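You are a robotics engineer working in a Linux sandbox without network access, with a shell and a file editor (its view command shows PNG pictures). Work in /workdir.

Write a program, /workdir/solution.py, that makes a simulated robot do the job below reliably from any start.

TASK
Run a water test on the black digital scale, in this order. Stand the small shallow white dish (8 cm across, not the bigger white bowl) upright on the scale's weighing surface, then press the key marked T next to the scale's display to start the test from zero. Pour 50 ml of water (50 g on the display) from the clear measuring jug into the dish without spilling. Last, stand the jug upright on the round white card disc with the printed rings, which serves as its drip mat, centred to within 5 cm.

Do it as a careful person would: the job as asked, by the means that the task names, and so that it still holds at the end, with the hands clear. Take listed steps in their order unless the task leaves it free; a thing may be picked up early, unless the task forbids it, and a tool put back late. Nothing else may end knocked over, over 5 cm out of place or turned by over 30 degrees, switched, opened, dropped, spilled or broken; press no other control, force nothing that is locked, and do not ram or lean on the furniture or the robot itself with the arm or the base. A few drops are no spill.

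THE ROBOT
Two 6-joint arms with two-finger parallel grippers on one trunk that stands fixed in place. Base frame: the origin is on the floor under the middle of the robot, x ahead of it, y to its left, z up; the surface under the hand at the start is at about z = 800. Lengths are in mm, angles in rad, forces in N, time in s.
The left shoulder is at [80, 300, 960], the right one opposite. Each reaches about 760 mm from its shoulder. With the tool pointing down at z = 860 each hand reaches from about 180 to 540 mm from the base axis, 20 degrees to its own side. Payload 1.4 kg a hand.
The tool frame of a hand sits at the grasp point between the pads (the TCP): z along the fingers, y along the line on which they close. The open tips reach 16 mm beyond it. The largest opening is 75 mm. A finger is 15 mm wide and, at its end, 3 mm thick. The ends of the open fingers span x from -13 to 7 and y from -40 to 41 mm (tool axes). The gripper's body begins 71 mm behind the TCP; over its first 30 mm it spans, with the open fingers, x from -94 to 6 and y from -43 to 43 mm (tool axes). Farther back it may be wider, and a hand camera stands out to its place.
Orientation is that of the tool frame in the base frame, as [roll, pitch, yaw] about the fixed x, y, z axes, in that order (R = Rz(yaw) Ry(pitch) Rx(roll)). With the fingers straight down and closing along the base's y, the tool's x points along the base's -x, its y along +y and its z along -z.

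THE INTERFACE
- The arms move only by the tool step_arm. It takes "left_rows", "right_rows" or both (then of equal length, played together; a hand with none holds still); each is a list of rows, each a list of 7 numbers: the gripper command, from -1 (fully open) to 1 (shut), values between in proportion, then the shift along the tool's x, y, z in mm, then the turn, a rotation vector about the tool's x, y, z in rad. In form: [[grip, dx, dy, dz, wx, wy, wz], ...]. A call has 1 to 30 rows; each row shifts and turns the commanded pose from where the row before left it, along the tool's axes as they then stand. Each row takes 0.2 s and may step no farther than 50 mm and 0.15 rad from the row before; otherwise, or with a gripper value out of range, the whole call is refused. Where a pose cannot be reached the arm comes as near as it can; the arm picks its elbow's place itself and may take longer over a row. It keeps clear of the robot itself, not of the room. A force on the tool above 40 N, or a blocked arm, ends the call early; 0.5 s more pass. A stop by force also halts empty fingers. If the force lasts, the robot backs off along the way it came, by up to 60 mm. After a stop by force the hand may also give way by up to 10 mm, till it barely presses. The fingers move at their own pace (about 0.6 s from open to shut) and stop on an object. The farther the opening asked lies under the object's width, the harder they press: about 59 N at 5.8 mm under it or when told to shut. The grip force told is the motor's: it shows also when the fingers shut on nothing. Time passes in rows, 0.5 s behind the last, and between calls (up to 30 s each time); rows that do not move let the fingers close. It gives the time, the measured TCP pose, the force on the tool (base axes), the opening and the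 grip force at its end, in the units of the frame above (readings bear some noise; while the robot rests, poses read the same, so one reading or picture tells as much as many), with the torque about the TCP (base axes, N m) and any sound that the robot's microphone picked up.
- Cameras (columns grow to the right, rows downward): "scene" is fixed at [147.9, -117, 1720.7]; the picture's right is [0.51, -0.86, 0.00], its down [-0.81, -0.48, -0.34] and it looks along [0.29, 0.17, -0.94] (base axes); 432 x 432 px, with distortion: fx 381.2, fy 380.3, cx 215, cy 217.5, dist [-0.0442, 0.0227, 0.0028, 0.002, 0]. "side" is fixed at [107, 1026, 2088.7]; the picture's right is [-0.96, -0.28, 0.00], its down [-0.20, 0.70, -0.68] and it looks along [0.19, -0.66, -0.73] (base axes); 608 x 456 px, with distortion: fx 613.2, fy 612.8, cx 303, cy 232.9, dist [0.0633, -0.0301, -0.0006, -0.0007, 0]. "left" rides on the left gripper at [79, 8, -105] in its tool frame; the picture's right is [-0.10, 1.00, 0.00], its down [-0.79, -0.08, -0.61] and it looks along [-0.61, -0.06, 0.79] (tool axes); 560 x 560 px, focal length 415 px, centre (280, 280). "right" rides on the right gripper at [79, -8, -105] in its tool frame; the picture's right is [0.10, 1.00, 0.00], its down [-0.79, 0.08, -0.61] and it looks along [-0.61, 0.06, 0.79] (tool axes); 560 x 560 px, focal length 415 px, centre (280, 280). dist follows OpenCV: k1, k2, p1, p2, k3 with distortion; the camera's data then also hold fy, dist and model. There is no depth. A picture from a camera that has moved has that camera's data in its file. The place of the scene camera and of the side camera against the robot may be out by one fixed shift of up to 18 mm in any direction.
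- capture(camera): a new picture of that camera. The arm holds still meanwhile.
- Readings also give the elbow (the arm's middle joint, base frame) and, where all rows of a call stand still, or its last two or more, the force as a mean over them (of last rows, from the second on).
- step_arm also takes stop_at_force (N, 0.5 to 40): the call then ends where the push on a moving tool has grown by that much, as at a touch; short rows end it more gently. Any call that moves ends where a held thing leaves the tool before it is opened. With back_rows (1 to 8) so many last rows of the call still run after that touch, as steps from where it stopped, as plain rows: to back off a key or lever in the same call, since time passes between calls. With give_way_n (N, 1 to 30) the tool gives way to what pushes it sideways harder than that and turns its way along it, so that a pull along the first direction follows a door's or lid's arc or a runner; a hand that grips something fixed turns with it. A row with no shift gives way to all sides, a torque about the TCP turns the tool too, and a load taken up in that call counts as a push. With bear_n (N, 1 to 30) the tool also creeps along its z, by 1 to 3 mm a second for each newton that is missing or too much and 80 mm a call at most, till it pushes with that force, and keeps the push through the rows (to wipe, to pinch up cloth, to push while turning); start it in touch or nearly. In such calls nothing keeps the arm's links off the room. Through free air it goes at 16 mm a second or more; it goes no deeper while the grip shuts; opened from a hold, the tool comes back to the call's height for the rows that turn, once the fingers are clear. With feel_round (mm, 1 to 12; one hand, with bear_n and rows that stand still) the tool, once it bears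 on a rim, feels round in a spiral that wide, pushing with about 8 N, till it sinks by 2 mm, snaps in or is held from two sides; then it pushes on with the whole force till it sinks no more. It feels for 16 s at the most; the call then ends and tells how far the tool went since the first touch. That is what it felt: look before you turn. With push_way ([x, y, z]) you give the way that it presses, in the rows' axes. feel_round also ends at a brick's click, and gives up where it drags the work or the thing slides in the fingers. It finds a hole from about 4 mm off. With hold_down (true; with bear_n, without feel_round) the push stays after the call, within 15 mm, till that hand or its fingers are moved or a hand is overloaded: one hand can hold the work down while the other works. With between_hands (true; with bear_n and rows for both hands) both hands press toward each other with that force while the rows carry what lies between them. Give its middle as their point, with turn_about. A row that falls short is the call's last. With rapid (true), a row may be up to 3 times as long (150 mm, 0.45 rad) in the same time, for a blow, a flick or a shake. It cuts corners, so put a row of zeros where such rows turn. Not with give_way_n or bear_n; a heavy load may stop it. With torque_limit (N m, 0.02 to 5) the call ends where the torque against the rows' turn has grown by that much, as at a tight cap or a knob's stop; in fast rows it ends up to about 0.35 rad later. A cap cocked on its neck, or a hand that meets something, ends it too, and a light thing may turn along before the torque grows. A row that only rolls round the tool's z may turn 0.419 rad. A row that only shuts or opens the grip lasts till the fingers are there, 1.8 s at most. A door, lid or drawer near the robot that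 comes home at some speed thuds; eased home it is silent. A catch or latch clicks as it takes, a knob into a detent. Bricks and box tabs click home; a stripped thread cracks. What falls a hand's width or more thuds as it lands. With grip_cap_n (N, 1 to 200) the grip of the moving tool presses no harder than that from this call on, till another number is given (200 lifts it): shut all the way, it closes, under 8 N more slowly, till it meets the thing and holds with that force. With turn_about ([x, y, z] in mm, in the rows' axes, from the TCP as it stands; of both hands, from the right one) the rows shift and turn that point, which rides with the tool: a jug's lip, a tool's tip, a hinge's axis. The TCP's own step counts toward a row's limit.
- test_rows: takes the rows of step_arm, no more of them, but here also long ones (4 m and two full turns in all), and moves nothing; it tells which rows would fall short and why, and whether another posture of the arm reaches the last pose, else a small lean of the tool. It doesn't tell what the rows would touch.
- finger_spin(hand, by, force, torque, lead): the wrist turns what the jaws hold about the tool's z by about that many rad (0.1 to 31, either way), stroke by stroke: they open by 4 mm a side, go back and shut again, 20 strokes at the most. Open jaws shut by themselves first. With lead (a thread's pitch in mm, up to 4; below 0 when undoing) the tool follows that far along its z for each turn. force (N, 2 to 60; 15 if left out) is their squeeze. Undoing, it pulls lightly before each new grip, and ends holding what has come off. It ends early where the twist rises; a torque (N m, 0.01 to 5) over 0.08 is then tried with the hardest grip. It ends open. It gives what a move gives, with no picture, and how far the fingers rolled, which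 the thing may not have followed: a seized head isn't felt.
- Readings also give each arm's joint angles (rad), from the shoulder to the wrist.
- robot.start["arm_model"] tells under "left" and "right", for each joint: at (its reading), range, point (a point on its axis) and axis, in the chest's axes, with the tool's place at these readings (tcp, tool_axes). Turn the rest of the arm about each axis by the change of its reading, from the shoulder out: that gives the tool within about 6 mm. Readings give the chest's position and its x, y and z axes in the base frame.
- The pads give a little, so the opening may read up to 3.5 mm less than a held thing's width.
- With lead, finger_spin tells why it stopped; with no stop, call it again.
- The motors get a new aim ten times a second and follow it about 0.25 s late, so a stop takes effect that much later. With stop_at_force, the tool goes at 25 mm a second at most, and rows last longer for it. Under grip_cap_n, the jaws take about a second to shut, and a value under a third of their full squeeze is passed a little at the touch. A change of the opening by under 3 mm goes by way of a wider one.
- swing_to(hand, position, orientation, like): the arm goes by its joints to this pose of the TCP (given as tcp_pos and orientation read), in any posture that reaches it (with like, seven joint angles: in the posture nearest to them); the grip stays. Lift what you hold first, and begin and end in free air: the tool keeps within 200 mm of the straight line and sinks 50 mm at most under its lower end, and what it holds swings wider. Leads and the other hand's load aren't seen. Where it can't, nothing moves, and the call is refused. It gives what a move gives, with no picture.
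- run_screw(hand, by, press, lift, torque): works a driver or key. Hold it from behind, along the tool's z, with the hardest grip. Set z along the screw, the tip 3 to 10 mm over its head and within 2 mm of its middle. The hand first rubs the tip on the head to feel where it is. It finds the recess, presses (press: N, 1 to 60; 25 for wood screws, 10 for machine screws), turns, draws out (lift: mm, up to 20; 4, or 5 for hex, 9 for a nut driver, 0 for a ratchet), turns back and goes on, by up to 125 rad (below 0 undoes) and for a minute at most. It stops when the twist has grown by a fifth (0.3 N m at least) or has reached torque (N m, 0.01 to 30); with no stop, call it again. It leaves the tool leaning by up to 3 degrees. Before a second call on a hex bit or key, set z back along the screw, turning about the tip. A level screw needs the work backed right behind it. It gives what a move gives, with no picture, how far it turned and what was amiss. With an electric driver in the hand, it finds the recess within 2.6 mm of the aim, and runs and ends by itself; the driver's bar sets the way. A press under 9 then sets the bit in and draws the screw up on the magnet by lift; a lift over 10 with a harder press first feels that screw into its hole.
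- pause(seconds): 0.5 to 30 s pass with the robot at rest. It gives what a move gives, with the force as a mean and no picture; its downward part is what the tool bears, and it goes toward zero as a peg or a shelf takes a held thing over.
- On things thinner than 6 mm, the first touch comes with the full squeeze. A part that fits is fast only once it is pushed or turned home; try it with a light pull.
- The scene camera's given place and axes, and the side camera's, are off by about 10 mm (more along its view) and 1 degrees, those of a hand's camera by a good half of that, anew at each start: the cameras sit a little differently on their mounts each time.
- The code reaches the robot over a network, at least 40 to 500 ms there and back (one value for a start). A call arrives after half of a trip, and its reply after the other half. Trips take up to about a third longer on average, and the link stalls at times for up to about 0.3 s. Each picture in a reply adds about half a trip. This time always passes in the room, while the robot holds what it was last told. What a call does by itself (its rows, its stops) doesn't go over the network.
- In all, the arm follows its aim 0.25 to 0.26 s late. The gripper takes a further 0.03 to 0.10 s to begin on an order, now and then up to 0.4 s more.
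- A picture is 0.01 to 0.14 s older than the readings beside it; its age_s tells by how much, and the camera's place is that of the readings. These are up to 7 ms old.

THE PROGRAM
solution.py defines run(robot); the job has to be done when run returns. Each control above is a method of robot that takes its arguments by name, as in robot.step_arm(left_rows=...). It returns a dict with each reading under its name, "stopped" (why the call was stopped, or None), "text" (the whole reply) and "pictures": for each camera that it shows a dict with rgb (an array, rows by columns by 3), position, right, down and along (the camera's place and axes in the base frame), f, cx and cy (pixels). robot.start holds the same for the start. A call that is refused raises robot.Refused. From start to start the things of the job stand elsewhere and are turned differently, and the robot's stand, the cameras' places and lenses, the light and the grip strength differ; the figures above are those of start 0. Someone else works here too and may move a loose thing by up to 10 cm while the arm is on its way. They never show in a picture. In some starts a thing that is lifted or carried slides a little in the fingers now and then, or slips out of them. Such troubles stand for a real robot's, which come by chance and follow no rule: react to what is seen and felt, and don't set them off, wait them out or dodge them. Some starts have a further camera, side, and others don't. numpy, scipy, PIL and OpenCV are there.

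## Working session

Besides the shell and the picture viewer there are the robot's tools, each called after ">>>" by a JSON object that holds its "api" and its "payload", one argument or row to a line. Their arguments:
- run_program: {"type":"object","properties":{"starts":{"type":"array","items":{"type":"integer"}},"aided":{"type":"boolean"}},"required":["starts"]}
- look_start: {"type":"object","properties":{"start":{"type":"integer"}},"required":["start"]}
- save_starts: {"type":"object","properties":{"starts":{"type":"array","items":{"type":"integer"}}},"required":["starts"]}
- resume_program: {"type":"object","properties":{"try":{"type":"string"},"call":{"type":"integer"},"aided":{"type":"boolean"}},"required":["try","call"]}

Start 0 reads:
clock: 0.0
left_tcp_pos: [396.7, 299.6, 884.1]
left_orientation: [-3.134, -0.002, 3.138]
left_force: [-1.2, 0.9, -0.8]
left_ft_torque: [0.0, 0.03, -0.01]
left_finger_gap: 74.9
left_grasp_force: 0.0
left_joint angles: [-0.002, 0.468, 0.0, 1.628, 1.047, 1.564, -0.005]
left_elbow: [199.0, 300.0, 1196.0]
right_tcp_pos: [497.9, -298.8, 877.9]
right_orientation: [3.135, 0.011, -3.136]
right_force: [-0.6, 0.5, -0.4]
right_ft_torque: [-0.02, -0.02, 0.0]
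right_finger_gap: 74.9
right_grasp_force: 0.1
right_joint angles: [0.002, 0.902, 0.0, 0.929, 1.3, 1.564, -0.005]
right_elbow: [287.0, -300.1, 1124.0]
chest position: [0.1, -0.2, 960.0]
chest axes: [[1.0, 0.0, 0.0], [0.0, 1.0, 0.0], [0.0, 0.0, 1.0]]
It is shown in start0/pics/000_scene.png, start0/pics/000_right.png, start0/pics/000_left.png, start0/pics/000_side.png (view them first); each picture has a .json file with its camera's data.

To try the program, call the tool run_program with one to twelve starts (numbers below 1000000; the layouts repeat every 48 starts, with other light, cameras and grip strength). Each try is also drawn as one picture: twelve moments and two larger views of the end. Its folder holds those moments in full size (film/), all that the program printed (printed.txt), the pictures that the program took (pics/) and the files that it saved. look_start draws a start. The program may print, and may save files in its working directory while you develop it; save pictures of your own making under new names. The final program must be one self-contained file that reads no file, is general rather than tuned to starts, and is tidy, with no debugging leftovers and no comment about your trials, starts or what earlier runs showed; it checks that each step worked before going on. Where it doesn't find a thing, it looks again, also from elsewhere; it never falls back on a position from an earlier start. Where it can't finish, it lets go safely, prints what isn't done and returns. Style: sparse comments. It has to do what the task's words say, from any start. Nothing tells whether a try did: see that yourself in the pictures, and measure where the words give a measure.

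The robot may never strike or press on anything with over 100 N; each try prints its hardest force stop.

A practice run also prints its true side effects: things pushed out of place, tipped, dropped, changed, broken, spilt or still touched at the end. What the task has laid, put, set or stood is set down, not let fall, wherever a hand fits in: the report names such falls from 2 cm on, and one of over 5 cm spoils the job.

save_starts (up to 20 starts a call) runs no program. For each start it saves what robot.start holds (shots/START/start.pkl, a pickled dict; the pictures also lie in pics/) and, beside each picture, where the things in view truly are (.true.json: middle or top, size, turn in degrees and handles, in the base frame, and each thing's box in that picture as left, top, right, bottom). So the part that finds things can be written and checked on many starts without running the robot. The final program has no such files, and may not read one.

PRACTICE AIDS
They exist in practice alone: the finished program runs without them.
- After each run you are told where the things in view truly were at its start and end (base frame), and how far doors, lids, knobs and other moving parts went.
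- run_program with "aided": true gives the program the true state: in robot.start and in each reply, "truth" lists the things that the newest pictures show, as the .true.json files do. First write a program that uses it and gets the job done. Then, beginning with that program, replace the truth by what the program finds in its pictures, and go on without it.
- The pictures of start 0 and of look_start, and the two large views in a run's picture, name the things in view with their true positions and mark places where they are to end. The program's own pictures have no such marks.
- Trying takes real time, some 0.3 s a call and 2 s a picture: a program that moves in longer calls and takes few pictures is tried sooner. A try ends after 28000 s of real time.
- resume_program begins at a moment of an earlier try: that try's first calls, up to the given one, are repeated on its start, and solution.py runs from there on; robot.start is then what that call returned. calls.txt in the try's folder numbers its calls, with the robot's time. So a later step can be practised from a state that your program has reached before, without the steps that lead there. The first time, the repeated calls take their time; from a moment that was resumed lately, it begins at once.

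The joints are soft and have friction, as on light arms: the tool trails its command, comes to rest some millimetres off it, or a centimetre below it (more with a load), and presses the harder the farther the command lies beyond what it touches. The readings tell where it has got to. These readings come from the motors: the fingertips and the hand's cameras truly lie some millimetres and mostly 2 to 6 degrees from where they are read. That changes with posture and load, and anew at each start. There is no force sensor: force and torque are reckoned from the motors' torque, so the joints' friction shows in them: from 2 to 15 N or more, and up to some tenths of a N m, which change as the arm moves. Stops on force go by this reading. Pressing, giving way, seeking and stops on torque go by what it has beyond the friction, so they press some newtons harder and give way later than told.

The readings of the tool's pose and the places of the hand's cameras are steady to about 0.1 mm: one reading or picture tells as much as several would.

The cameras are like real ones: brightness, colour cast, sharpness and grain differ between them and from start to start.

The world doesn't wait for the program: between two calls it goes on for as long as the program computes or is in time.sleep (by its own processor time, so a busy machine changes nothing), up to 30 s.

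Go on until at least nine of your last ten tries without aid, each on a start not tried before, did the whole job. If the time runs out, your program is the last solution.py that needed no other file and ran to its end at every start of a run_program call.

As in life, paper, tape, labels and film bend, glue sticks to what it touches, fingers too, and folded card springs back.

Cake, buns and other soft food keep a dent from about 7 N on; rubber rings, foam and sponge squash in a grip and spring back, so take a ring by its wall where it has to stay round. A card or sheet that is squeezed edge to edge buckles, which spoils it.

```bash
cd /workdir; ls -laR . | head -60; nproc; free -g; python3 -c "import sys, numpy, scipy, cv2, PIL; print(sys.version, numpy.__version__, scipy.__version__, cv2.__version__, PIL.__version__)"; pip list 2>/dev/null
```

```text
.:
total 16
drwxr-xr-x  4 agent agent 4096 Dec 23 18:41 .
drwxr-xr-x 22 root  root  4096 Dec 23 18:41 ..
drwxr-xr-x  2 agent agent 4096 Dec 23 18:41 pics
drwxr-xr-x  3 agent agent 4096 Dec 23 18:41 start0

./pics:
total 8
drwxr-xr-x 2 agent agent 4096 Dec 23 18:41 .
drwxr-xr-x 4 agent agent 4096 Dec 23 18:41 ..

./start0:
total 12
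drwxr-xr-x 3 agent agent 4096 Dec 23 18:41 .
drwxr-xr-x 4 agent agent 4096 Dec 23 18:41 ..
drwxr-xr-x 2 agent agent 4096 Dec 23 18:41 pics

./start0/pics:
total 1584
drwxr-xr-x 2 agent agent   4096 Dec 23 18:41 .
drwxr-xr-x 3 agent agent   4096 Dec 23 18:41 ..
-rw-r--r-- 1 agent agent    195 Jan  1  1970 000_left.json
-rw-r--r-- 1 agent agent 400707 Jan  1  1970 000_left.png
-rw-r--r-- 1 agent agent    196 Jan  1  1970 000_right.json
-rw-r--r-- 1 agent agent 407601 Jan  1  1970 000_right.png
-rw-r--r-- 1 agent agent    273 Jan  1  1970 000_scene.json
-rw-r--r-- 1 agent agent 315281 Jan  1  1970 000_scene.png
-rw-r--r-- 1 agent agent    278 Jan  1  1970 000_side.json
-rw-r--r-- 1 agent agent 467132 Jan  1  1970 000_side.png
2
               total        used        free      shared  buff/cache   available
Mem:               3           0           3           0           0           3
Swap:              0           0           0
3.13.15 (main, Aug  5 2026, 12:25:43) [GCC 15.3.0] 2.3.5 1.16.1 4.12.0 12.3.0
```

View /workdir/start0/pics/000_scene.png

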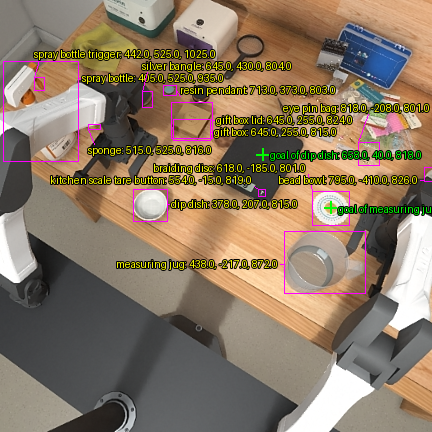

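View /workdir/start0/pics/000_right.png

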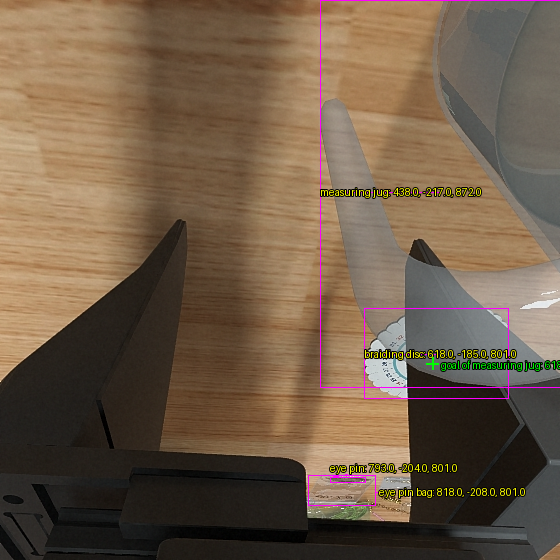

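View /workdir/start0/pics/000_left.png

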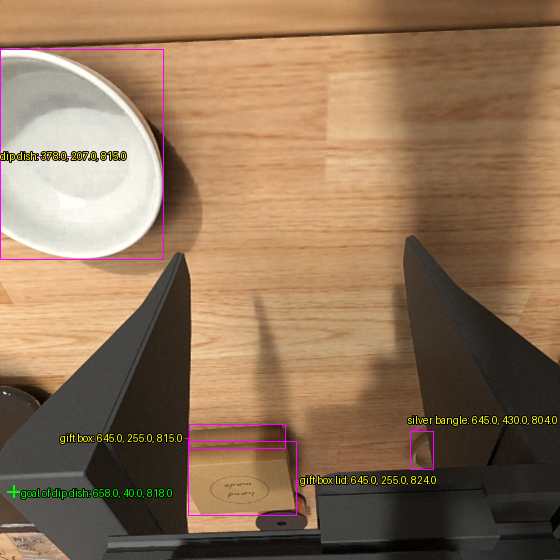

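View /workdir/start0/pics/000_side.png

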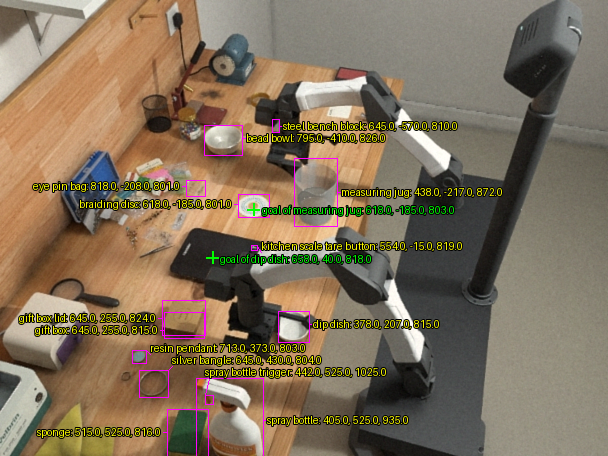

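>>> {"api": "save_starts", "payload": {
  "starts": [0,1,2,3,4,5,6,7,8,9,10,11,12,13,14,15,16,17,18,19]
}}

```text
shots/0: start.pkl, pics/000_scene.true.json, pics/000_right.true.json, pics/000_left.true.json, pics/000_side.true.json
shots/1: start.pkl, pics/000_scene.true.json, pics/000_right.true.json, pics/000_left.true.json, pics/000_side.true.json
shots/2: start.pkl, pics/000_scene.true.json, pics/000_right.true.json, pics/000_left.true.json, pics/000_side.true.json
shots/3: start.pkl, pics/000_scene.true.json, pics/000_right.true.json, pics/000_left.true.json, pics/000_side.true.json
shots/4: start.pkl, pics/000_scene.true.json, pics/000_right.true.json, pics/000_left.true.json, pics/000_side.true.json
shots/5: start.pkl, pics/000_scene.true.json, pics/000_right.true.json, pics/000_left.true.json, pics/000_side.true.json
shots/6: start.pkl, pics/000_scene.true.json, pics/000_right.true.json, pics/000_left.true.json, pics/000_side.true.json
shots/7: start.pkl, pics/000_scene.true.json, pics/000_right.true.json, pics/000_left.true.json, pics/000_side.true.json
shots/8: start.pkl, pics/000_scene.true.json, pics/000_right.true.json, pics/000_left.true.json, pics/000_side.true.json
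shots/9: start.pkl, pics/000_scene.true.json, pics/000_right.true.json, pics/000_left.true.json, pics/000_side.true.json
shots/10: start.pkl, pics/000_scene.true.json, pics/000_right.true.json, pics/000_left.true.json, pics/000_side.true.json
shots/11: start.pkl, pics/000_scene.true.json, pics/000_right.true.json, pics/000_left.true.json, pics/000_side.true.json
shots/12: start.pkl, pics/000_scene.true.json, pics/000_right.true.json, pics/000_left.true.json, pics/000_side.true.json
shots/13: start.pkl, pics/000_scene.true.json, pics/000_right.true.json, pics/000_left.true.json, pics/000_side.true.json
shots/14: start.pkl, pics/000_scene.true.json, pics/000_right.true.json, pics/000_left.true.json, pics/000_side.true.json
shots/15: start.pkl, pics/000_scene.true.json, pics/000_right.true.json, pics/000_left.true.json, pics/000_side.true.json
shots/16: start.pkl, pics/000_scene.true.json, pics/000_right.true.json, pics/000_left.true.json, pics/000_side.true.json
shots/17: start.pkl, pics/000_scene.true.json, pics/000_right.true.json, pics/000_left.true.json, pics/000_side.true.json
shots/18: start.pkl, pics/000_scene.true.json, pics/000_right.true.json, pics/000_left.true.json, pics/000_side.true.json
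shots/19: start.pkl, pics/000_scene.true.json, pics/000_right.true.json, pics/000_left.true.json, pics/000_side.true.json
```

```bash
cd /workdir; cat start0/pics/*.json; ls -R shots | head -40
```

```text
{"position": [317.5, 308.0, 988.6], "right": [0.099, 0.9951, -0.0072], "down": [0.7883, -0.074, 0.6108], "along": [0.6073, -0.0662, -0.7918], "f": 415.2, "cx": 280.0, "cy": 280.0, "age_s": 0.115}{"position": [417.3, -307.3, 983.1], "right": [-0.1053, 0.9944, 0.0056], "down": [0.7805, 0.0792, 0.6202], "along": [0.6163, 0.0697, -0.7844], "f": 415.2, "cx": 280.0, "cy": 280.0, "age_s": 0.119}{"position": [147.9, -117.0, 1720.7], "right": [0.5118, -0.8591, 0.0], "down": [-0.8075, -0.481, -0.3416], "along": [0.2935, 0.1748, -0.9399], "f": 381.2, "cx": 215.0, "cy": 217.5, "fy": 380.3, "dist": [-0.0442, 0.0227, 0.0028, 0.002, 0], "model": "radial", "age_s": 0.108}{"position": [107.0, 1026.0, 2088.7], "right": [-0.9603, -0.2791, 0.0], "down": [-0.2037, 0.7008, -0.6836], "along": [0.1908, -0.6564, -0.7298], "f": 613.2, "cx": 303.0, "cy": 232.9, "fy": 612.8, "dist": [0.0633, -0.0301, -0.0006, -0.0007, 0], "model": "radial", "age_s": 0.123}shots:
0
1
10
11
12
13
14
15
16
17
18
19
2
3
4
5
6
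7
8
9

shots/0:
pics
start.pkl

shots/0/pics:
000_left.json
000_left.png
000_left.true.json
000_right.json
000_right.png
000_right.true.json
000_scene.json
000_scene.png
000_scene.true.json
000_side.json
000_side.png
000_side.true.json
```

>>> {"api": "save_starts", "payload": {
  "starts": [20,21,22,23,24,25,26,27,28,29,30,31,32,33,34,35,36,37,38,39]
}}

```text
shots/20: start.pkl, pics/000_scene.true.json, pics/000_right.true.json, pics/000_left.true.json, pics/000_side.true.json
shots/21: start.pkl, pics/000_scene.true.json, pics/000_right.true.json, pics/000_left.true.json, pics/000_side.true.json
shots/22: start.pkl, pics/000_scene.true.json, pics/000_right.true.json, pics/000_left.true.json, pics/000_side.true.json
shots/23: start.pkl, pics/000_scene.true.json, pics/000_right.true.json, pics/000_left.true.json, pics/000_side.true.json
shots/24: start.pkl, pics/000_scene.true.json, pics/000_right.true.json, pics/000_left.true.json, pics/000_side.true.json
shots/25: start.pkl, pics/000_scene.true.json, pics/000_right.true.json, pics/000_left.true.json, pics/000_side.true.json
shots/26: start.pkl, pics/000_scene.true.json, pics/000_right.true.json, pics/000_left.true.json, pics/000_side.true.json
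shots/27: start.pkl, pics/000_scene.true.json, pics/000_right.true.json, pics/000_left.true.json, pics/000_side.true.json
shots/28: start.pkl, pics/000_scene.true.json, pics/000_right.true.json, pics/000_left.true.json, pics/000_side.true.json
shots/29: start.pkl, pics/000_scene.true.json, pics/000_right.true.json, pics/000_left.true.json, pics/000_side.true.json
shots/30: start.pkl, pics/000_scene.true.json, pics/000_right.true.json, pics/000_left.true.json, pics/000_side.true.json
shots/31: start.pkl, pics/000_scene.true.json, pics/000_right.true.json, pics/000_left.true.json, pics/000_side.true.json
shots/32: start.pkl, pics/000_scene.true.json, pics/000_right.true.json, pics/000_left.true.json, pics/000_side.true.json
shots/33: start.pkl, pics/000_scene.true.json, pics/000_right.true.json, pics/000_left.true.json, pics/000_side.true.json
shots/34: start.pkl, pics/000_scene.true.json, pics/000_right.true.json, pics/000_left.true.json, pics/000_side.true.json
shots/35: start.pkl, pics/000_scene.true.json, pics/000_right.true.json, pics/000_left.true.json, pics/000_side.true.json
shots/36: start.pkl, pics/000_scene.true.json, pics/000_right.true.json, pics/000_left.true.json, pics/000_side.true.json
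shots/37: start.pkl, pics/000_scene.true.json, pics/000_right.true.json, pics/000_left.true.json, pics/000_side.true.json
shots/38: start.pkl, pics/000_scene.true.json, pics/000_right.true.json, pics/000_left.true.json, pics/000_side.true.json
shots/39: start.pkl, pics/000_scene.true.json, pics/000_right.true.json, pics/000_left.true.json, pics/000_side.true.json
```

>>> {"api": "save_starts", "payload": {
  "starts": [40,41,42,43,44,45,46,47]
}}

```text
shots/40: start.pkl, pics/000_scene.true.json, pics/000_right.true.json, pics/000_left.true.json, pics/000_side.true.json
shots/41: start.pkl, pics/000_scene.true.json, pics/000_right.true.json, pics/000_left.true.json, pics/000_side.true.json
shots/42: start.pkl, pics/000_scene.true.json, pics/000_right.true.json, pics/000_left.true.json, pics/000_side.true.json
shots/43: start.pkl, pics/000_scene.true.json, pics/000_right.true.json, pics/000_left.true.json, pics/000_side.true.json
shots/44: start.pkl, pics/000_scene.true.json, pics/000_right.true.json, pics/000_left.true.json, pics/000_side.true.json
shots/45: start.pkl, pics/000_scene.true.json, pics/000_right.true.json, pics/000_left.true.json, pics/000_side.true.json
shots/46: start.pkl, pics/000_scene.true.json, pics/000_right.true.json, pics/000_left.true.json, pics/000_side.true.json
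shots/47: start.pkl, pics/000_scene.true.json, pics/000_right.true.json, pics/000_left.true.json, pics/000_side.true.json
```

```bash
cd /workdir; cat shots/0/pics/000_scene.true.json; echo; python3 -c "
import pickle
s=pickle.load(open('shots/0/start.pkl','rb'))
for k,v in s.items():
    if k=='pictures':
        for c,p in v.items(): print(c,{a:(b.shape if hasattr(b,'shape') and b.size>10 else b) for a,b in p.items()})
    else: print(k,':',v)
"
```

```text
{"time_s": 0.0, "things": [{"name": "dip dish", "centre": [378.0, 207.0, 815.0], "size": [85.0, 83.0, 30.0], "yaw": 29.0, "tilt": 0, "foot_top_z": [800.0, 830.0], "box": [133, 189, 167, 221]}, {"name": "kitchen scale pan", "top": [658.0, 40.0, 818.0], "size": [146.0, 140.0], "yaw": -90.0}, {"name": "kitchen scale tare button", "centre": [554.0, -15.0, 819.0], "handles": [[554.0, -15.0, 821.0]], "moves": "slides", "axis": [0.0, 0.0, -1.0], "now": -0.0, "shut_open": [0.0, 2.0], "box": [258, 189, 265, 196]}, {"name": "measuring jug", "centre": [438.0, -217.0, 872.0], "size": [173.0, 120.0, 145.0], "yaw": -68.0, "tilt": 0, "foot_top_z": [800.0, 945.0], "handles": [[468.0, -291.0, 880.0]], "box": [284, 231, 365, 293]}, {"name": "braiding disc", "centre": [618.0, -185.0, 801.0], "size": [93.0, 93.0, 2.0], "yaw": 141.0, "tilt": 0, "foot_top_z": [800.0, 802.0], "box": [312, 191, 349, 225]}, {"name": "spray bottle", "centre": [405.0, 525.0, 935.0], "size": [111.0, 58.0, 270.0], "yaw": -180.0, "tilt": 0, "foot_top_z": [800.0, 1070.0], "box": [3, 61, 78, 161]}, {"name": "gift box lid", "centre": [645.0, 255.0, 824.0], "size": [82.0, 82.0, 15.0], "yaw": -86.0, "tilt": 0, "foot_top_z": [816.0, 831.0], "box": [171, 102, 212, 138]}, {"name": "gift box", "centre": [645.0, 255.0, 815.0], "size": [76.0, 76.0, 30.0], "yaw": -86.0, "tilt":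 0, "foot_top_z": [800.0, 830.0], "box": [173, 119, 210, 140]}, {"name": "sponge", "centre": [515.0, 525.0, 816.0], "corners": [[551.0, 485.0, 803.0], [538.0, 574.0, 803.0], [479.0, 565.0, 817.0], [492.0, 476.0, 829.0]], "top_z": 832.0, "box": [88, 124, 100, 129]}, {"name": "spray bottle trigger", "centre": [442.0, 525.0, 1025.0], "handles": [[449.0, 525.0, 1020.0]], "moves": "turns", "axis": [0.0, 1.0, 0.0], "pivot": [438.0, 525.0, 1048.0], "now": -0.0, "shut_open": [0.0, 20.0], "box": [34, 77, 44, 90]}, {"name": "silver bangle", "centre": [645.0, 430.0, 804.0], "size": [66.0, 66.0, 8.0], "yaw": -90.0, "tilt": 0, "foot_top_z": [800.0, 808.0], "box": [142, 91, 152, 107]}, {"name": "steel bench block", "centre": [645.0, -570.0, 810.0], "size": [64.0, 64.0, 20.0], "yaw": -85.0, "tilt": 0, "foot_top_z": [800.0, 820.0]}, {"name": "eye pin", "centre": [793.0, -204.0, 801.0], "size": [34.0, 8.0, 1.0], "yaw": -87.0, "tilt": 0, "foot_top_z": [800.0, 802.0]}, {"name": "bead bowl", "centre": [795.0, -410.0, 826.0], "size": [120.0, 117.0, 51.0], "yaw": -90.0, "tilt": 0, "foot_top_z": [800.0, 851.0], "box": [424, 167, 438, 181]}, {"name": "resin pendant", "centre": [713.0, 373.0, 803.0], "size": [39.0, 32.0, 5.0], "yaw": -30.0, "tilt": 0, "foot_top_z": [800.0, 805.0], "box": [163, 85, 176, 95]}, {"name": "eye pin bag", "centre": [818.0, -208.0, 801.0], "size": [58.0, 63.0, 2.0], "yaw": -90.0, "tilt": 0, "foot_top_z": [800.0, 802.0], "box": [358, 142, 379, 165]}]}
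stopped : None
text : clock: 0.0
left_tcp_pos: [396.7, 299.6, 884.1]
left_orientation: [-3.134, -0.002, 3.138]
left_force: [-1.2, 0.9, -0.8]
left_ft_torque: [0.0, 0.03, -0.01]
left_finger_gap: 74.9
left_grasp_force: 0.0
left_joint angles: [-0.002, 0.468, 0.0, 1.628, 1.047, 1.564, -0.005]
left_elbow: [199.0, 300.0, 1196.0]
right_tcp_pos: [497.9, -298.8, 877.9]
right_orientation: [3.135, 0.011, -3.136]
right_force: [-0.6, 0.5, -0.4]
right_ft_torque: [-0.02, -0.02, 0.0]
right_finger_gap: 74.9
right_grasp_force: 0.1
right_joint angles: [0.002, 0.902, 0.0, 0.929, 1.3, 1.564, -0.005]
right_elbow: [287.0, -300.1, 1124.0]
chest position: [0.1, -0.2, 960.0]
chest axes: [[1.0, 0.0, 0.0], [0.0, 1.0, 0.0], [0.0, 0.0, 1.0]]
clock : 0.0
left_tcp_pos : [396.7, 299.6, 884.1]
left_orientation : [-3.134, -0.002, 3.138]
left_force : [-1.2, 0.9, -0.8]
left_ft_torque : [0.0, 0.03, -0.01]
left_finger_gap : 74.9
left_grasp_force : 0.0
left_joint angles : [-0.002, 0.468, 0.0, 1.628, 1.047, 1.564, -0.005]
left_elbow : [199.0, 300.0, 1196.0]
right_tcp_pos : [497.9, -298.8, 877.9]
right_orientation : [3.135, 0.011, -3.136]
right_force : [-0.6, 0.5, -0.4]
right_ft_torque : [-0.02, -0.02, 0.0]
right_finger_gap : 74.9
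right_grasp_force : 0.1
right_joint angles : [0.002, 0.902, 0.0, 0.929, 1.3, 1.564, -0.005]
right_elbow : [287.0, -300.1, 1124.0]
chest position : [0.1, -0.2, 960.0]
chest axes : [[1.0, 0.0, 0.0], [0.0, 1.0, 0.0], [0.0, 0.0, 1.0]]
scene {'position': array([ 147.9, -117. , 1720.7]), 'right': array([ 0.5118, -0.8591,  0.    ]), 'down': array([-0.8075, -0.481 , -0.3416]), 'along': array([ 0.2935,  0.1748, -0.9399]), 'f': 381.2, 'cx': 215.0, 'cy': 217.5, 'fy': 380.3, 'dist': array([-0.0442,  0.0227,  0.0028,  0.002 ,  0.    ]), 'model': 'radial', 'age_s': 0.108, 'rgb': (432, 432, 3)}
right {'position': array([ 417.3, -307.3,  983.1]), 'right': array([-0.1053,  0.9944,  0.0056]), 'down': array([0.7805, 0.0792, 0.6202]), 'along': array([ 0.6163,  0.0697, -0.7844]), 'f': 415.2, 'cx': 280.0, 'cy': 280.0, 'age_s': 0.119, 'rgb': (560, 560, 3)}
left {'position': array([317.5, 308. , 988.6]), 'right': array([ 0.099 ,  0.9951, -0.0072]), 'down': array([ 0.7883, -0.074 ,  0.6108]), 'along': array([ 0.6073, -0.0662, -0.7918]), 'f': 415.2, 'cx': 280.0, 'cy': 280.0, 'age_s': 0.115, 'rgb': (560, 560, 3)}
side {'position': array([ 107. , 1026. , 2088.7]), 'right': array([-0.9603, -0.2791,  0.    ]), 'down': array([-0.2037,  0.7008, -0.6836]), 'along': array([ 0.1908, -0.6564, -0.7298]), 'f': 613.2, 'cx': 303.0, 'cy': 232.9, 'fy': 612.8, 'dist': array([ 0.0633, -0.0301, -0.0006, -0.0007,  0.    ]), 'model': 'radial', 'age_s': 0.123, 'rgb': (456, 608, 3)}
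arm_model : {'left': {'at': [-0.00175, 0.46845, 0.0, 1.62804, 1.04685, 1.56364, -0.00506], 'range': [[-2.58309, 3.01942], [-1.53589, 2.05949], [0.0, 0.0], [0.03491, 3.05433], [-1.53589, 1.53589], [0.03491, 3.10669], [-2.05949, 2.05949]], 'point': [[60.0, 300.0, -40.9], [80.0, 300.0, 0.0], [80.0, 300.0, 0.0], [199.2, 300.2, 235.6], [441.2, 300.6, 164.5], [480.6, 300.7, 90.4], [441.0, 300.4, 55.2]], 'axis': [[0.0, 0.0, -1.0], [-0.0018, 1.0, 0.0], [0.0, 0.0, 0.0], [-0.0018, 1.0, 0.0], [-0.0018, 1.0, 0.0], [1.0, 0.0018, -0.0018], [0.0018, 0.0071, 1.0]], 'slides': [False, False, False, False, False, False, False], 'tcp': [396.8, 299.6, -75.7], 'tool_axes': [[-1.0, 0.0034, 0.0017], [0.0034, 1.0, -0.0071], [-0.0018, -0.0071, -1.0]]}, 'right': {'at': [0.00105, 0.90268, 0.0, 0.92782, 1.30097, 1.56416, -0.00489], 'range': [[-2.58309, 3.01942], [-1.53589, 2.05949], [0.0, 0.0], [0.03491, 3.05433], [-1.53589, 1.53589], [0.03491, 3.10669], [-2.05949, 2.05949]], 'point': [[60.0, -300.0, -40.9], [80.0, -300.0, 0.0], [80.0, -300.0, 0.0], [287.2, -299.7, 163.5], [539.4, -299.5, 158.6], [579.7, -299.5, 85.0], [540.6, -299.3, 49.3]], 'axis': [[0.0, 0.0, 1.0], [-0.001, 1.0, 0.0], [0.0, 0.0, 0.0], [-0.001, 1.0, 0.0], [-0.001, 1.0, 0.0], [-1.0, -0.001, -0.0102], [0.0102, 0.0066, -0.9999]], 'slides': [False, False, False, False, False, False, False], 'tcp': [497.9, -298.7, -82.1], 'tool_axes': [[-0.9999, -0.006, -0.0102], [-0.006, 1.0, 0.0065], [0.0102, 0.0066, -0.9999]]}}
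```

```bash
cd /workdir; mkdir -p dev; cat > dev/common.py <<'E'
import pickle, json, numpy as np, cv2
def load(s):
    return pickle.load(open(f'/workdir/shots/{s}/start.pkl','rb'))
def truth(s):
    d={}
    import glob
    for f in sorted(glob.glob(f'/workdir/shots/{s}/pics/*.true.json')):
        for t in json.load(open(f))['things']:
            d.setdefault(t['name'],t)
    return d
def montage(ims, cols, labels=None):
    h=max(i.shape[0] for i in ims); w=max(i.shape[1] for i in ims)
    rows=(len(ims)+cols-1)//cols
    M=np.zeros((rows*h,cols*w,3),np.uint8)
    for k,i in enumerate(ims):
        if i.ndim==2: i=np.dstack([i]*3)
        i=i.copy()
        if labels is not None: cv2.putText(i,str(labels[k]),(3,16),0,0.55,(255,255,0),2)
        M[k//cols*h:k//cols*h+i.shape[0],k%cols*w:k%cols*w+i.shape[1]]=i
    return M
def save(p,im): cv2.imwrite(p,im[...,::-1] if im.ndim==3 else im)
E
cd dev; python3 -c "
from common import *
for s in range(48):
    t=truth(s); st=load(s)
    g=lambda n,k:t.get(n,{}).get(k)
    print(s,'dish',g('dip dish','centre'),'pan',g('kitchen scale pan','top'),g('kitchen scale pan','yaw'),'T',g('kitchen scale tare button','centre'),'jug',g('measuring jug','centre'),g('measuring jug','yaw'),g('measuring jug','handles'),'disc',g('braiding disc','centre'),list(st['pictures']))
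for k in range(4):
    save(f'm{k}.png',montage([load(s)['pictures']['scene']['rgb'] for s in range(12*k,12*k+12)],4,range(12*k,12*k+12)))
"
```

```text
0 dish [378.0, 207.0, 815.0] pan [658.0, 40.0, 818.0] -90.0 T [554.0, -15.0, 819.0] jug [438.0, -217.0, 872.0] -68.0 [[468.0, -291.0, 880.0]] disc [618.0, -185.0, 801.0] ['scene', 'right', 'left', 'side']
1 dish [405.0, 281.0, 815.0] pan [658.0, 90.0, 818.0] -90.0 T [554.0, 35.0, 819.0] jug [479.0, -221.0, 872.0] 59.0 [[520.0, -153.0, 880.0]] disc [719.0, -103.0, 801.0] ['scene', 'right', 'left', 'side']
2 dish [471.0, 299.0, 815.0] pan [608.0, 90.0, 818.0] -90.0 T [504.0, 35.0, 819.0] jug [363.0, -81.0, 872.0] 126.0 [[316.0, -16.0, 880.0]] disc [582.0, -212.0, 801.0] ['scene', 'right', 'left', 'side']
3 dish [462.0, 248.0, 815.0] pan [608.0, 40.0, 818.0] -90.0 T [504.0, -15.0, 819.0] jug [356.0, -132.0, 872.0] -98.0 [[344.0, -212.0, 880.0]] disc [496.0, -250.0, 801.0] ['scene', 'right', 'left', 'side']
4 dish [442.0, 139.0, 815.0] pan [658.0, 40.0, 818.0] -90.0 T [554.0, -15.0, 819.0] jug [415.0, -113.0, 872.0] 113.0 [[383.0, -39.0, 880.0]] disc [622.0, -121.0, 801.0] ['scene', 'right', 'left', 'side']
5 dish [414.0, 382.0, 815.0] pan [608.0, 140.0, 818.0] -90.0 T [504.0, 85.0, 819.0] jug [387.0, -136.0, 872.0] -2.0 [[467.0, -139.0, 880.0]] disc [543.0, -207.0, 801.0] ['scene', 'right', 'left', 'side']
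6 dish [427.0, 280.0, 815.0] pan [658.0, 40.0, 818.0] -90.0 T [554.0, -15.0, 819.0] jug [559.0, -350.0, 872.0] -19.0 [[635.0, -376.0, 880.0]] disc [721.0, -276.0, 801.0] ['scene', 'right', 'left', 'side']
7 dish [519.0, 234.0, 815.0] pan [708.0, -10.0, 818.0] -90.0 T [604.0, -65.0, 819.0] jug [500.0, -213.0, 872.0] 159.0 [[425.0, -185.0, 880.0]] disc [755.0, -266.0, 801.0] ['scene', 'right', 'left', 'side']
8 dish [460.0, 309.0, 815.0] pan [608.0, 90.0, 818.0] -90.0 T [504.0, 35.0, 819.0] jug [486.0, -174.0, 872.0] -88.0 [[489.0, -254.0, 880.0]] disc [614.0, -281.0, 801.0] ['scene', 'right', 'left', 'side']
9 dish [396.0, 162.0, 815.0] pan [608.0, 90.0, 818.0] -90.0 T [504.0, 35.0, 819.0] jug [432.0, -307.0, 872.0] -50.0 [[484.0, -369.0, 880.0]] disc [563.0, -108.0, 801.0] ['scene', 'right', 'left', 'side']
10 dish [456.0, 262.0, 815.0] pan [658.0, 40.0, 818.0] -90.0 T [554.0, -15.0, 819.0] jug [514.0, -364.0, 872.0] -118.0 [[477.0, -435.0, 880.0]] disc [698.0, -135.0, 801.0] ['scene', 'right', 'left', 'side']
11 dish [388.0, 248.0, 815.0] pan [608.0, 90.0, 818.0] -90.0 T [504.0, 35.0, 819.0] jug [435.0, -162.0, 872.0] -136.0 [[377.0, -218.0, 880.0]] disc [644.0, -118.0, 801.0] ['scene', 'right', 'left', 'side']
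12 dish [459.0, 302.0, 815.0] pan [658.0, 40.0, 818.0] -90.0 T [554.0, -15.0, 819.0] jug [484.0, -260.0, 872.0] -8.0 [[564.0, -271.0, 880.0]] disc [713.0, -109.0, 801.0] ['scene', 'right', 'left', 'side']
13 dish [464.0, 293.0, 815.0] pan [708.0, 90.0, 818.0] -90.0 T [604.0, 35.0, 819.0] jug [579.0, -193.0, 872.0] 82.0 [[591.0, -113.0, 880.0]] disc [705.0, -295.0, 801.0] ['scene', 'right', 'left', 'side']
14 dish [437.0, 245.0, 815.0] pan [658.0, 40.0, 818.0] -90.0 T [554.0, -15.0, 819.0] jug [483.0, -187.0, 872.0] 102.0 [[466.0, -108.0, 880.0]] disc [675.0, -121.0, 801.0] ['scene', 'right', 'left', 'side']
15 dish [445.0, 392.0, 815.0] pan [658.0, 140.0, 818.0] -90.0 T [554.0, 85.0, 819.0] jug [421.0, -184.0, 872.0] 52.0 [[470.0, -121.0, 880.0]] disc [649.0, -150.0, 801.0] ['scene', 'right', 'left', 'side']
16 dish [521.0, 403.0, 815.0] pan [658.0, 140.0, 818.0] -90.0 T [554.0, 85.0, 819.0] jug [500.0, -166.0, 872.0] -89.0 [[501.0, -246.0, 880.0]] disc [661.0, -62.0, 801.0] ['scene', 'right', 'left', 'side']
17 dish [448.0, 141.0, 815.0] pan [658.0, -60.0, 818.0] -90.0 T [554.0, -115.0, 819.0] jug [500.0, -258.0, 872.0] 6.0 [[579.0, -250.0, 880.0]] disc [631.0, -233.0, 801.0] ['scene', 'right', 'left', 'side']
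18 dish [448.0, 159.0, 815.0] pan [708.0, -10.0, 818.0] -90.0 T [604.0, -65.0, 819.0] jug [451.0, -235.0, 872.0] 75.0 [[472.0, -157.0, 880.0]] disc [617.0, -164.0, 801.0] ['scene', 'right', 'left', 'side']
19 dish [487.0, 257.0, 815.0] pan [608.0, 40.0, 818.0] -90.0 T [504.0, -15.0, 819.0] jug [348.0, -255.0, 872.0] 168.0 [[269.0, -238.0, 880.0]] disc [632.0, -150.0, 801.0] ['scene', 'right', 'left', 'side']
20 dish [505.0, 267.0, 815.0] pan [658.0, 40.0, 818.0] -90.0 T [554.0, -15.0, 819.0] jug [433.0, -334.0, 872.0] 80.0 [[447.0, -255.0, 880.0]] disc [662.0, -238.0, 801.0] ['scene', 'right', 'left', 'side']
21 dish [388.0, 196.0, 815.0] pan [658.0, 40.0, 818.0] -90.0 T [554.0, -15.0, 819.0] jug [501.0, -298.0, 872.0] -21.0 [[576.0, -327.0, 880.0]] disc [692.0, -218.0, 801.0] ['scene', 'right', 'left', 'side']
22 dish [518.0, 328.0, 815.0] pan [708.0, 90.0, 818.0] -90.0 T [604.0, 35.0, 819.0] jug [455.0, -217.0, 872.0] 58.0 [[497.0, -149.0, 880.0]] disc [715.0, -250.0, 801.0] ['scene', 'right', 'left', 'side']
23 dish [477.0, 258.0, 815.0] pan [708.0, 190.0, 818.0] -90.0 T [604.0, 135.0, 819.0] jug [494.0, -212.0, 872.0] -90.0 [[494.0, -292.0, 880.0]] disc [689.0, -67.0, 801.0] ['scene', 'right', 'left', 'side']
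24 dish [479.0, 224.0, 815.0] pan [658.0, 40.0, 818.0] -90.0 T [554.0, -15.0, 819.0] jug [374.0, -165.0, 872.0] 147.0 [[307.0, -121.0, 880.0]] disc [700.0, -144.0, 801.0] ['scene', 'right', 'left', 'side']
25 dish [477.0, 291.0, 815.0] pan [658.0, 90.0, 818.0] -90.0 T [554.0, 35.0, 819.0] jug [440.0, -305.0, 872.0] -27.0 [[512.0, -341.0, 880.0]] disc [644.0, -197.0, 801.0] ['scene', 'right', 'left', 'side']
26 dish [381.0, 201.0, 815.0] pan [658.0, 40.0, 818.0] -90.0 T [554.0, -15.0, 819.0] jug [450.0, -161.0, 872.0] 46.0 [[506.0, -103.0, 880.0]] disc [624.0, -144.0, 801.0] ['scene', 'right', 'left', 'side']
27 dish [382.0, 256.0, 815.0] pan [558.0, 90.0, 818.0] -90.0 T [454.0, 35.0, 819.0] jug [307.0, -162.0, 872.0] -68.0 [[337.0, -236.0, 880.0]] disc [569.0, -202.0, 801.0] ['scene', 'right', 'left', 'side']
28 dish [392.0, 215.0, 815.0] pan [658.0, 40.0, 818.0] -90.0 T [554.0, -15.0, 819.0] jug [409.0, -244.0, 872.0] 93.0 [[404.0, -164.0, 880.0]] disc [688.0, -152.0, 801.0] ['scene', 'right', 'left', 'side']
29 dish [433.0, 126.0, 815.0] pan [658.0, 40.0, 818.0] -90.0 T [554.0, -15.0, 819.0] jug [391.0, -309.0, 872.0] -112.0 [[361.0, -383.0, 880.0]] disc [664.0, -215.0, 801.0] ['scene', 'right', 'left', 'side']
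30 dish [424.0, 242.0, 815.0] pan [608.0, 90.0, 818.0] -90.0 T [504.0, 35.0, 819.0] jug [381.0, -129.0, 872.0] -54.0 [[429.0, -193.0, 880.0]] disc [650.0, -165.0, 801.0] ['scene', 'right', 'left', 'side']
31 dish [504.0, 344.0, 815.0] pan [658.0, 90.0, 818.0] -90.0 T [554.0, 35.0, 819.0] jug [488.0, -116.0, 872.0] -103.0 [[470.0, -195.0, 880.0]] disc [691.0, -223.0, 801.0] ['scene', 'right', 'left', 'side']
32 dish [407.0, 242.0, 815.0] pan [658.0, 40.0, 818.0] -90.0 T [554.0, -15.0, 819.0] jug [462.0, -330.0, 872.0] -156.0 [[388.0, -362.0, 880.0]] disc [607.0, -180.0, 801.0] ['scene', 'right', 'left', 'side']
33 dish [490.0, 344.0, 815.0] pan [608.0, 140.0, 818.0] -90.0 T [504.0, 85.0, 819.0] jug [381.0, -92.0, 872.0] -62.0 [[419.0, -163.0, 880.0]] disc [530.0, -214.0, 801.0] ['scene', 'right', 'left', 'side']
34 dish [459.0, 309.0, 815.0] pan [658.0, 40.0, 818.0] -90.0 T [554.0, -15.0, 819.0] jug [410.0, -161.0, 872.0] 32.0 [[479.0, -119.0, 880.0]] disc [595.0, -328.0, 801.0] ['scene', 'right', 'left', 'side']
35 dish [438.0, 282.0, 815.0] pan [658.0, 40.0, 818.0] -90.0 T [554.0, -15.0, 819.0] jug [477.0, -268.0, 872.0] 117.0 [[440.0, -197.0, 880.0]] disc [588.0, -258.0, 801.0] ['scene', 'right', 'left', 'side']
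36 dish [455.0, 292.0, 815.0] pan [608.0, 40.0, 818.0] -90.0 T [504.0, -15.0, 819.0] jug [472.0, -183.0, 872.0] -93.0 [[468.0, -263.0, 880.0]] disc [658.0, -218.0, 801.0] ['scene', 'right', 'left', 'side']
37 dish [405.0, 198.0, 815.0] pan [658.0, 90.0, 818.0] -90.0 T [554.0, 35.0, 819.0] jug [574.0, -266.0, 872.0] 118.0 [[537.0, -195.0, 880.0]] disc [629.0, -62.0, 801.0] ['scene', 'right', 'left', 'side']
38 dish [527.0, 301.0, 815.0] pan [658.0, 90.0, 818.0] -90.0 T [554.0, 35.0, 819.0] jug [521.0, -178.0, 872.0] 56.0 [[566.0, -111.0, 880.0]] disc [723.0, -172.0, 801.0] ['scene', 'right', 'left', 'side']
39 dish [476.0, 328.0, 815.0] pan [758.0, 140.0, 818.0] -90.0 T [654.0, 85.0, 819.0] jug [492.0, -189.0, 872.0] -167.0 [[414.0, -208.0, 880.0]] disc [777.0, -80.0, 801.0] ['scene', 'right', 'left', 'side']
40 dish [397.0, 88.0, 815.0] pan [608.0, 40.0, 818.0] -90.0 T [504.0, -15.0, 819.0] jug [372.0, -176.0, 872.0] 132.0 [[318.0, -117.0, 880.0]] disc [616.0, -232.0, 801.0] ['scene', 'right', 'left', 'side']
41 dish [385.0, 265.0, 815.0] pan [608.0, 90.0, 818.0] -90.0 T [504.0, 35.0, 819.0] jug [500.0, -152.0, 872.0] 88.0 [[503.0, -72.0, 880.0]] disc [640.0, -197.0, 801.0] ['scene', 'right', 'left', 'side']
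42 dish [364.0, 234.0, 815.0] pan [608.0, 140.0, 818.0] -90.0 T [504.0, 85.0, 819.0] jug [487.0, -167.0, 872.0] 78.0 [[504.0, -88.0, 880.0]] disc [589.0, -197.0, 801.0] ['scene', 'right', 'left', 'side']
43 dish [495.0, 268.0, 815.0] pan [608.0, 90.0, 818.0] -90.0 T [504.0, 35.0, 819.0] jug [357.0, -175.0, 872.0] -171.0 [[277.0, -188.0, 880.0]] disc [546.0, -165.0, 801.0] ['scene', 'right', 'left', 'side']
44 dish [471.0, 298.0, 815.0] pan [658.0, 40.0, 818.0] -90.0 T [554.0, -15.0, 819.0] jug [519.0, -203.0, 872.0] -173.0 [[440.0, -212.0, 880.0]] disc [664.0, -262.0, 801.0] ['scene', 'right', 'left', 'side']
45 dish [423.0, 290.0, 815.0] pan [608.0, 140.0, 818.0] -90.0 T [504.0, 85.0, 819.0] jug [347.0, -139.0, 872.0] -157.0 [[273.0, -171.0, 880.0]] disc [561.0, -131.0, 801.0] ['scene', 'right', 'left', 'side']
46 dish [451.0, 176.0, 815.0] pan [658.0, -60.0, 818.0] -90.0 T [554.0, -115.0, 819.0] jug [400.0, -222.0, 872.0] 24.0 [[474.0, -190.0, 880.0]] disc [681.0, -254.0, 801.0] ['scene', 'right', 'left', 'side']
47 dish [539.0, 182.0, 815.0] pan [708.0, -10.0, 818.0] -90.0 T [604.0, -65.0, 819.0] jug [425.0, -244.0, 872.0] -158.0 [[351.0, -274.0, 880.0]] disc [725.0, -261.0, 801.0] ['scene', 'right', 'left', 'side']
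```

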